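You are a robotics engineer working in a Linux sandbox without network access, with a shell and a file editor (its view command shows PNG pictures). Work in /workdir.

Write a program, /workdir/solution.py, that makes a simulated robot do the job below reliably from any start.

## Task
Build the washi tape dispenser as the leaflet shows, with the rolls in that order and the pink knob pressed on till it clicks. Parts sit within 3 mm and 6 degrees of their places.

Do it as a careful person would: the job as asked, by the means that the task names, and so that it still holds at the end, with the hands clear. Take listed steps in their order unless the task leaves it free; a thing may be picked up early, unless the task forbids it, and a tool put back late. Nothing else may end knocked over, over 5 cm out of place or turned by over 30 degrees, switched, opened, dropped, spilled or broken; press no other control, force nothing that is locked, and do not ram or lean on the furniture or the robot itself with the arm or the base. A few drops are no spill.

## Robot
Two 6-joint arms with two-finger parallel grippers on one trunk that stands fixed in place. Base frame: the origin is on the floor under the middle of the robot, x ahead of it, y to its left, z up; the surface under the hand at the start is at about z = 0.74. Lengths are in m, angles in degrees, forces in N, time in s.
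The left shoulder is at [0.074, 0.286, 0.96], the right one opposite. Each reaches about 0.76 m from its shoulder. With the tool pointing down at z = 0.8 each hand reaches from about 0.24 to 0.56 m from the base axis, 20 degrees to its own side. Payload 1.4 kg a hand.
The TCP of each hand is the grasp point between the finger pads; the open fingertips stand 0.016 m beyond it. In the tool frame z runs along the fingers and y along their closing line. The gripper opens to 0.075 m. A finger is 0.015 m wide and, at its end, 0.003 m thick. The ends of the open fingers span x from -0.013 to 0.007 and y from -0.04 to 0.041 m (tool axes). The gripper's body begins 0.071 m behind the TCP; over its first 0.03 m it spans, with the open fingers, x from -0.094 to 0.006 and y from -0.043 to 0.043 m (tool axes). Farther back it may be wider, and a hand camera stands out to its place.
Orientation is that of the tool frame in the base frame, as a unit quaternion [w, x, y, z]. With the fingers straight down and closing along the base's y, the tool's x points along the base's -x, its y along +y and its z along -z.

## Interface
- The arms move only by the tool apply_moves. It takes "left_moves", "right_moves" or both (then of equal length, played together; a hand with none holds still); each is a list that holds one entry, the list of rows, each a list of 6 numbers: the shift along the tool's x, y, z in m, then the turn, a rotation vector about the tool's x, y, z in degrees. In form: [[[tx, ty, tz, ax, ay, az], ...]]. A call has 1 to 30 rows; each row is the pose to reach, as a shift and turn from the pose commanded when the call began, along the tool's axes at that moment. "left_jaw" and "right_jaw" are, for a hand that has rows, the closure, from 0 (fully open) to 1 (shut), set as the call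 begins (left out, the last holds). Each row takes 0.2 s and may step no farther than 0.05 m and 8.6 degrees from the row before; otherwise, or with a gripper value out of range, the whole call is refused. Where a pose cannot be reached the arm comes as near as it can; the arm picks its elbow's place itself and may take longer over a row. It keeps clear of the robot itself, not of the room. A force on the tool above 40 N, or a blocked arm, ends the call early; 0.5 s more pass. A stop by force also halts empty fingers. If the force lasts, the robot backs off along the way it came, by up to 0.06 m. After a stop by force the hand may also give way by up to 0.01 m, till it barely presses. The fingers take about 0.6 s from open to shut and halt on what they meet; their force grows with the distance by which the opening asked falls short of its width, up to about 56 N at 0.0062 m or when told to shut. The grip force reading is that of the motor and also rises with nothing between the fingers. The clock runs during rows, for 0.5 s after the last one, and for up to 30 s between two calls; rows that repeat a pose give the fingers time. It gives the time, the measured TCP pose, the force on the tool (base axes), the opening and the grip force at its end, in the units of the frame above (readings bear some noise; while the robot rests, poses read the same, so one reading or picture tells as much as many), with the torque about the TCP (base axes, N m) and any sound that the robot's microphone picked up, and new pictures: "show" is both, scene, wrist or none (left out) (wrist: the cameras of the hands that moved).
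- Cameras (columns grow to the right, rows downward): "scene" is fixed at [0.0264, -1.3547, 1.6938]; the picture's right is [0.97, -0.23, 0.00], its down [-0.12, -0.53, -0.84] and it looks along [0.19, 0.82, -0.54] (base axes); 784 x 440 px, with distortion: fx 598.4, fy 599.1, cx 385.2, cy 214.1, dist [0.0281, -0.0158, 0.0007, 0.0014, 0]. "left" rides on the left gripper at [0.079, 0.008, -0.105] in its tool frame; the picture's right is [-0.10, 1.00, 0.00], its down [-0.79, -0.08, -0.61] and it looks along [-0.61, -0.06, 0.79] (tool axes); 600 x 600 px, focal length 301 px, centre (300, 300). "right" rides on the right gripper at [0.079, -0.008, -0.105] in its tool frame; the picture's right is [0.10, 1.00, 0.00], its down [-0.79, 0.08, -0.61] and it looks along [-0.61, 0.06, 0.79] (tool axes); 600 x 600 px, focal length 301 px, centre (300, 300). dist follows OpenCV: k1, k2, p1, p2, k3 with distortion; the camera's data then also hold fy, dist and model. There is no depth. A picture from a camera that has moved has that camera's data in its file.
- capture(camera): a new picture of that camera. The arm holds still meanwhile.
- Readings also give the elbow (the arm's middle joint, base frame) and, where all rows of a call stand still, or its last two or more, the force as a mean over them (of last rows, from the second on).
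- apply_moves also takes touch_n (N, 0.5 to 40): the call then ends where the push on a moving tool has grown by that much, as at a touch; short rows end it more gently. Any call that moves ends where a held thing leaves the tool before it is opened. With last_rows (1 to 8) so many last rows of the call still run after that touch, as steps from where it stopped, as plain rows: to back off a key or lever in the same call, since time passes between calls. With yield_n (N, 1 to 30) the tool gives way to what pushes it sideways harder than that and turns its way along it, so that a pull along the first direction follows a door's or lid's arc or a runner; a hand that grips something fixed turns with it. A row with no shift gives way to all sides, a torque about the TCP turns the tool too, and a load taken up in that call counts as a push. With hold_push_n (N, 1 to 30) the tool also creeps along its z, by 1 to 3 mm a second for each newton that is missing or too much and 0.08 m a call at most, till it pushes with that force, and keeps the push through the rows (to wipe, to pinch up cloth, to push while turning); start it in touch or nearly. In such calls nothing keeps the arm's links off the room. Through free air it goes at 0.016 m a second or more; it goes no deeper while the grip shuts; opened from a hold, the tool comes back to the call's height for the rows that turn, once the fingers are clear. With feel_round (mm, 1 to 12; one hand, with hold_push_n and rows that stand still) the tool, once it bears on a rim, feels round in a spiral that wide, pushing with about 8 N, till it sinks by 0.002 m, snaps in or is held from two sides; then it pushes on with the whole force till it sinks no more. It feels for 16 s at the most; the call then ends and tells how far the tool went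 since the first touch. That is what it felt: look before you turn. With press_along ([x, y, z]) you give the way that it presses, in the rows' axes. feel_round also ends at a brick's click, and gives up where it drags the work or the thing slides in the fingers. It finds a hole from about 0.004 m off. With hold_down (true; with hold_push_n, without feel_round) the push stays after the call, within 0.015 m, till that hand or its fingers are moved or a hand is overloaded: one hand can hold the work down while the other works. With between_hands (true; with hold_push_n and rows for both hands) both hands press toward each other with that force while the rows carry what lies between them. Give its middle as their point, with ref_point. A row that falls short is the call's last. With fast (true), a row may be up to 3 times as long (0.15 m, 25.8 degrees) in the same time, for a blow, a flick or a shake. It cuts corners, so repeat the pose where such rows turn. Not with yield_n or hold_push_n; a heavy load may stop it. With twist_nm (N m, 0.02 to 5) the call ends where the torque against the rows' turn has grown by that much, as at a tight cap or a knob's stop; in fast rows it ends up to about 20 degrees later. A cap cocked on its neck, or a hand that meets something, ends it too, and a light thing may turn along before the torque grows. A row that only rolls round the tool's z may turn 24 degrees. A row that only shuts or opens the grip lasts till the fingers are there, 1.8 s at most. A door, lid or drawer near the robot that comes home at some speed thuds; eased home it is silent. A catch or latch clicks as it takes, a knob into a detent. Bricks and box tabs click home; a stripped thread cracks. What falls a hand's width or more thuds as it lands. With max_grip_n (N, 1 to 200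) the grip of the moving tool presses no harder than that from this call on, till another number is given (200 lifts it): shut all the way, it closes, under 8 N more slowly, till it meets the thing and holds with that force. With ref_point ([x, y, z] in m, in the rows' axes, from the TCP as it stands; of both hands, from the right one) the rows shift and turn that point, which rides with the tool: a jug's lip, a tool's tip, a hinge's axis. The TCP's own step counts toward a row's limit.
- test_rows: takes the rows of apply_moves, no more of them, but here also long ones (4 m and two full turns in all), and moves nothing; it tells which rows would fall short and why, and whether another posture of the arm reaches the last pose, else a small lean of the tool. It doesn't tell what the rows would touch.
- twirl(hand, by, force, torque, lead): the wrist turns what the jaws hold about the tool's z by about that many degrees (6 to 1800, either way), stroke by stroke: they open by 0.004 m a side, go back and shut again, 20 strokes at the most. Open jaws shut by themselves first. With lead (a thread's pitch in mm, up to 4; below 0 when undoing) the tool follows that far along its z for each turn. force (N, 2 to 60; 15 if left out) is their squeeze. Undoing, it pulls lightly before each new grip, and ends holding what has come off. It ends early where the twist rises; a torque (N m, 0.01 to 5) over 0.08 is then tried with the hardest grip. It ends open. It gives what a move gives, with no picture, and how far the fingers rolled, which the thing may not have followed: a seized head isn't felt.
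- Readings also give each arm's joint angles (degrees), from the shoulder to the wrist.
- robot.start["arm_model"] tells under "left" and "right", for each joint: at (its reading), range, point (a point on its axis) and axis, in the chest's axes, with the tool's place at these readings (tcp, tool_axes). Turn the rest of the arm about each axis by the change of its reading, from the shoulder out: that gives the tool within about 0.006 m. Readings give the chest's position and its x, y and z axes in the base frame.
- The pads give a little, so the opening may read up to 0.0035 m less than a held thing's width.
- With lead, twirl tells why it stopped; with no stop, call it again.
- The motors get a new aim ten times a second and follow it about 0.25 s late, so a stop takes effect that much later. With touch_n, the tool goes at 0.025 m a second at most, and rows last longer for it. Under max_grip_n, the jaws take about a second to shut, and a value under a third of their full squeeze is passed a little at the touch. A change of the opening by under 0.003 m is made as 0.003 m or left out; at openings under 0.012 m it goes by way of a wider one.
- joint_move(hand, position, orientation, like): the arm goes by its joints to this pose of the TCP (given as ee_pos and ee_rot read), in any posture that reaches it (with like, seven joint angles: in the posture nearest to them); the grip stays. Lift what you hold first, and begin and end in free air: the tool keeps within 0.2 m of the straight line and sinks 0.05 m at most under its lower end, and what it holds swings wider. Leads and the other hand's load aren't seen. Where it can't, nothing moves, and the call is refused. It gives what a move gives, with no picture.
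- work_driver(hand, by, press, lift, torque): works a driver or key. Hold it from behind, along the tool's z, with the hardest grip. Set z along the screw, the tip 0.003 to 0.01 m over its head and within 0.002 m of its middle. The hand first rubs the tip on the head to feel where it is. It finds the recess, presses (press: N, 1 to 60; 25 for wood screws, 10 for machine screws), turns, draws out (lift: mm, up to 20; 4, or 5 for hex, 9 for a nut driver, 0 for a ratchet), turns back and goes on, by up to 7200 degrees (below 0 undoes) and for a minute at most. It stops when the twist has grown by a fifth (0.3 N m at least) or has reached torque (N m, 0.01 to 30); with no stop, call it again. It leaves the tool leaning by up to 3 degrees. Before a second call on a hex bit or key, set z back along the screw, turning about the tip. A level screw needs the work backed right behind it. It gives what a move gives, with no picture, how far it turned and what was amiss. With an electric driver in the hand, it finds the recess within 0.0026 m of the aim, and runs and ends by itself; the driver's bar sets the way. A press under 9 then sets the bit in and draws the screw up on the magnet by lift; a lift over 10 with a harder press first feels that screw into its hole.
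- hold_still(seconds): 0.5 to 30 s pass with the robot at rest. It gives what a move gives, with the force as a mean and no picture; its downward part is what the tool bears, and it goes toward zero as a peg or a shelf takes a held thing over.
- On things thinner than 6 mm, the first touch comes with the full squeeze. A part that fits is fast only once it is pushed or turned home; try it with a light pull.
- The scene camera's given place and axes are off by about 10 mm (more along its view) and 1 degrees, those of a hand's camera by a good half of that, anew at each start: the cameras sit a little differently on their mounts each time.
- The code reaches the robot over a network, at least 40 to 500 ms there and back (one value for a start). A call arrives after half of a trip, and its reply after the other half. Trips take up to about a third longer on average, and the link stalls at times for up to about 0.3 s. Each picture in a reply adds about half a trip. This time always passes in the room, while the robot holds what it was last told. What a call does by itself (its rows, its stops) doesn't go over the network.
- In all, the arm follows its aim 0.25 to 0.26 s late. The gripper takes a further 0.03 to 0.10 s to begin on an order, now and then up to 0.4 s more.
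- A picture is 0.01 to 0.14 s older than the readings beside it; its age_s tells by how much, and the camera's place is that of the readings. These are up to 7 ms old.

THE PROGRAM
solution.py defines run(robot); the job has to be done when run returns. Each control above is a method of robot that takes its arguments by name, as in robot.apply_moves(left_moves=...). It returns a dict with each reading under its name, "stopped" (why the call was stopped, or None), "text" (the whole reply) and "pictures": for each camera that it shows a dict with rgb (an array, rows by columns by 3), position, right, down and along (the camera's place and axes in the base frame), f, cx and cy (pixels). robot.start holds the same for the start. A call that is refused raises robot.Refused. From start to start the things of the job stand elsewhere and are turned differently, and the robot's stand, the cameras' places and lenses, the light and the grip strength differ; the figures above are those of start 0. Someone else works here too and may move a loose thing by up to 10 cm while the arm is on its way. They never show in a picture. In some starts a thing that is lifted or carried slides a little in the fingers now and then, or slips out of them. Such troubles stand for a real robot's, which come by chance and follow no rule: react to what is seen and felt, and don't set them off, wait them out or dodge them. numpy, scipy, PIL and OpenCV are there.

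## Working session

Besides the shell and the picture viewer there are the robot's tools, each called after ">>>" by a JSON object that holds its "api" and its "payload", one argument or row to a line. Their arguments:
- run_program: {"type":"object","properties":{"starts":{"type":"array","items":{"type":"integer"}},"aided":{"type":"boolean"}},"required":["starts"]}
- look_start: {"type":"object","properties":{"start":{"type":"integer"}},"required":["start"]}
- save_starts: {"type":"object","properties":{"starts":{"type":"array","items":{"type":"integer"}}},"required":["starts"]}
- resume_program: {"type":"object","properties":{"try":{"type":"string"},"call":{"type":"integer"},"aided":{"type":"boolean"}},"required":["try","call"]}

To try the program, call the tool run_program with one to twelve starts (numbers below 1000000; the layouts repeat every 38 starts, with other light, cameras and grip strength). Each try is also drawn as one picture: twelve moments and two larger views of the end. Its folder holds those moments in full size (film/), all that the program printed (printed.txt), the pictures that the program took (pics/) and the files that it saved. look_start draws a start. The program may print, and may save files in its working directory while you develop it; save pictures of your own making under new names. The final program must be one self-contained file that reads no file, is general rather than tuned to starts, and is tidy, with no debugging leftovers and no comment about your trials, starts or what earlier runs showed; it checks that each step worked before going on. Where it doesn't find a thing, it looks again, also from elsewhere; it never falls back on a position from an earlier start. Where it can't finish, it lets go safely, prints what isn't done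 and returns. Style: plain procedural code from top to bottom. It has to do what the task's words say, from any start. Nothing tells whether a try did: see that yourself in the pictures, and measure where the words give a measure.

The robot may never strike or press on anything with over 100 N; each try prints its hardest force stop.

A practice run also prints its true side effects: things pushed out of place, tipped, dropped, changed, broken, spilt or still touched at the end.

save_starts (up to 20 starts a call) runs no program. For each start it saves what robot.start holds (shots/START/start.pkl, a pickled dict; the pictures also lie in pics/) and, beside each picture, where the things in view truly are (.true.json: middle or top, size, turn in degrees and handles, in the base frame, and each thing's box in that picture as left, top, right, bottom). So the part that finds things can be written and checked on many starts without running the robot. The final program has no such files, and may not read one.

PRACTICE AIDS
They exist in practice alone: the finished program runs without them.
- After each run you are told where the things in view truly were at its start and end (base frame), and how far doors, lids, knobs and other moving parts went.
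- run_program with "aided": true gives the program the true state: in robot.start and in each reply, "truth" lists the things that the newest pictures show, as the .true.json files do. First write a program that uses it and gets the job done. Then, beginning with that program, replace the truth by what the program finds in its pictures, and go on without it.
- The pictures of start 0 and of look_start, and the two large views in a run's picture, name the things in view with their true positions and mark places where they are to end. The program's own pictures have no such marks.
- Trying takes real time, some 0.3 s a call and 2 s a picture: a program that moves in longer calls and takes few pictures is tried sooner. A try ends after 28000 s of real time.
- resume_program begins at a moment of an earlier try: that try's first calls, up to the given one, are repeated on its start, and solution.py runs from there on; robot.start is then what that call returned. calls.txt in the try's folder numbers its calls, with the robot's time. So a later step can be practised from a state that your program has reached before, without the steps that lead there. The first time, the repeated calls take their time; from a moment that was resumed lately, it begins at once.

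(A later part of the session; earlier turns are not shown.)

View /tmp/end076.png

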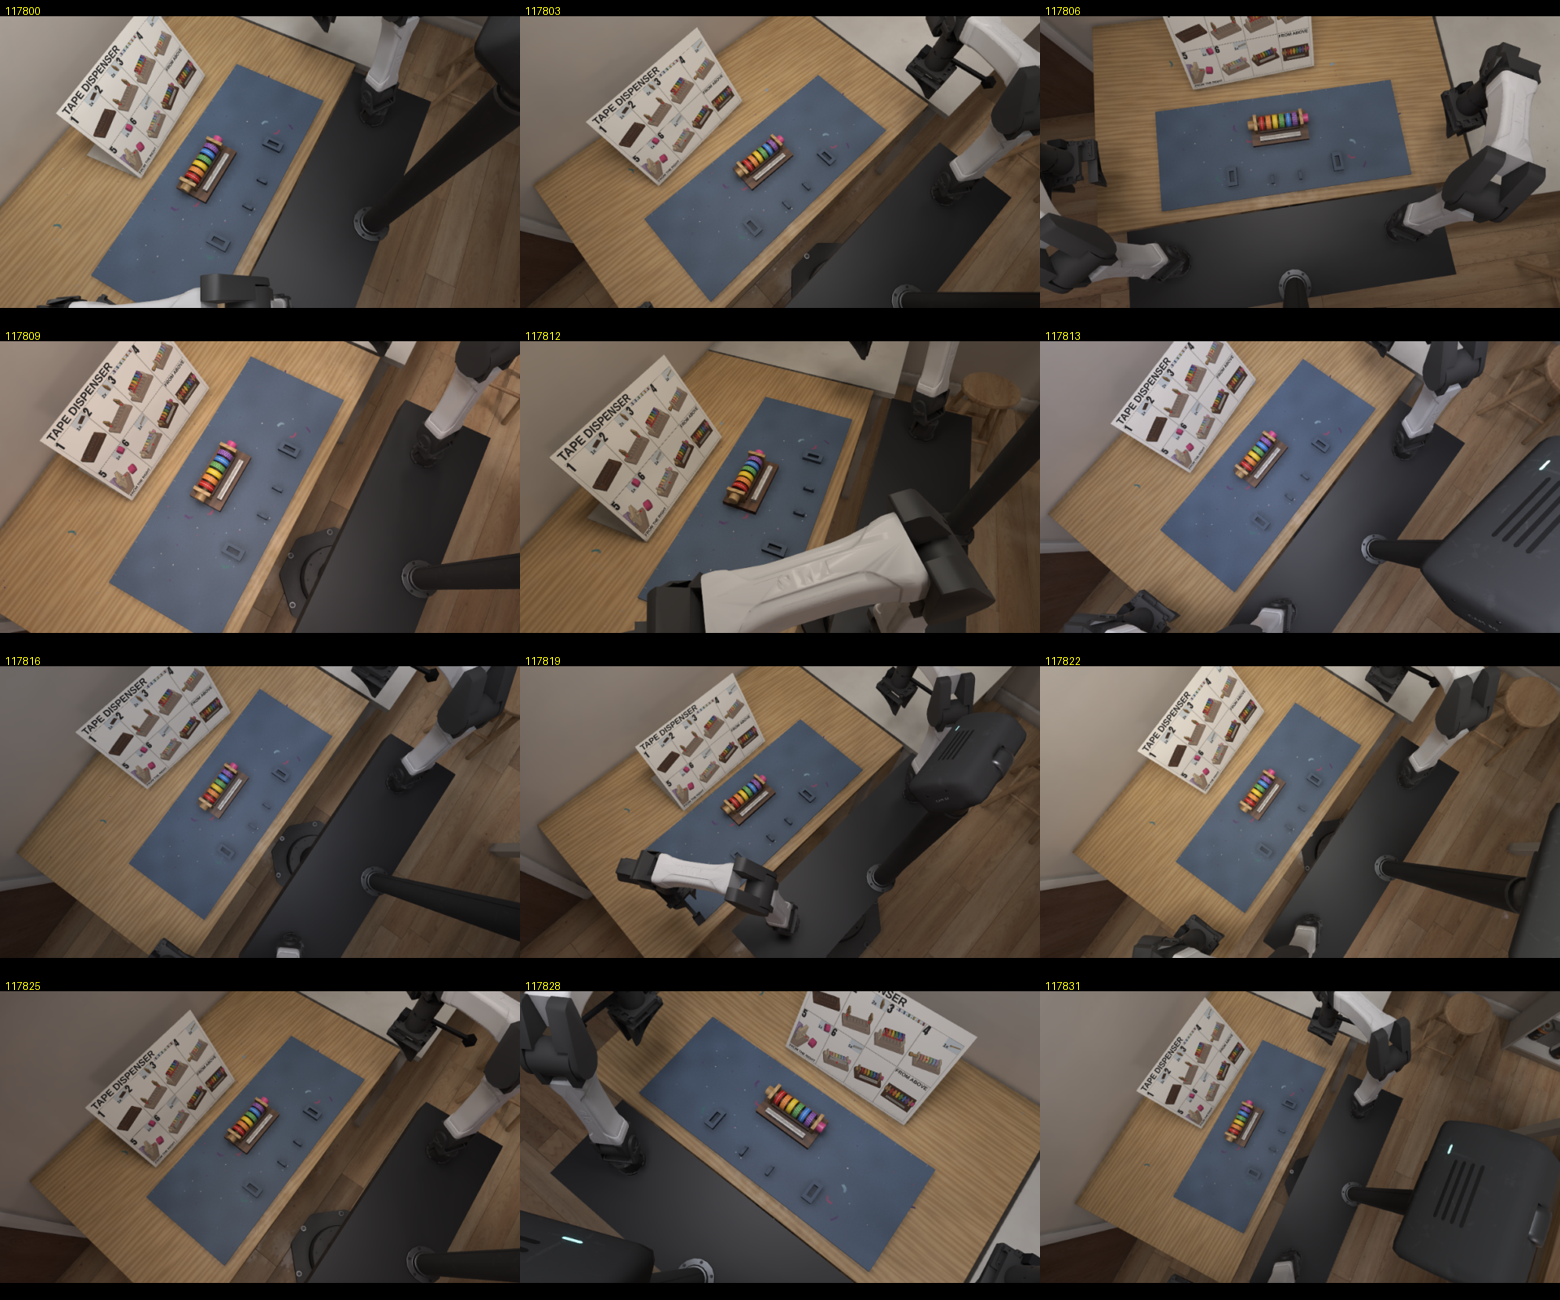

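View /workdir/runs/076_start117803/film.png

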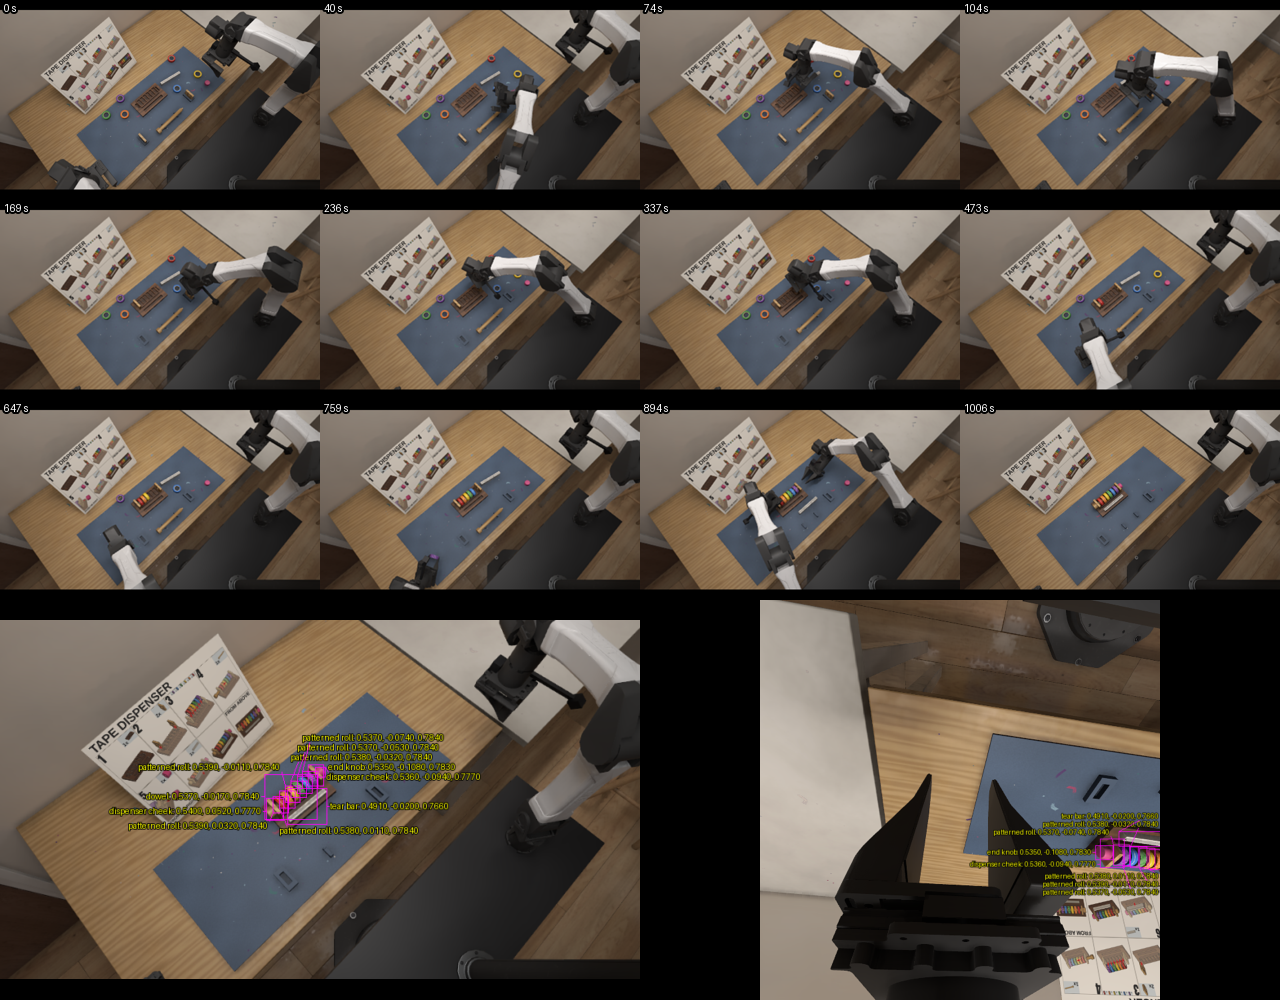

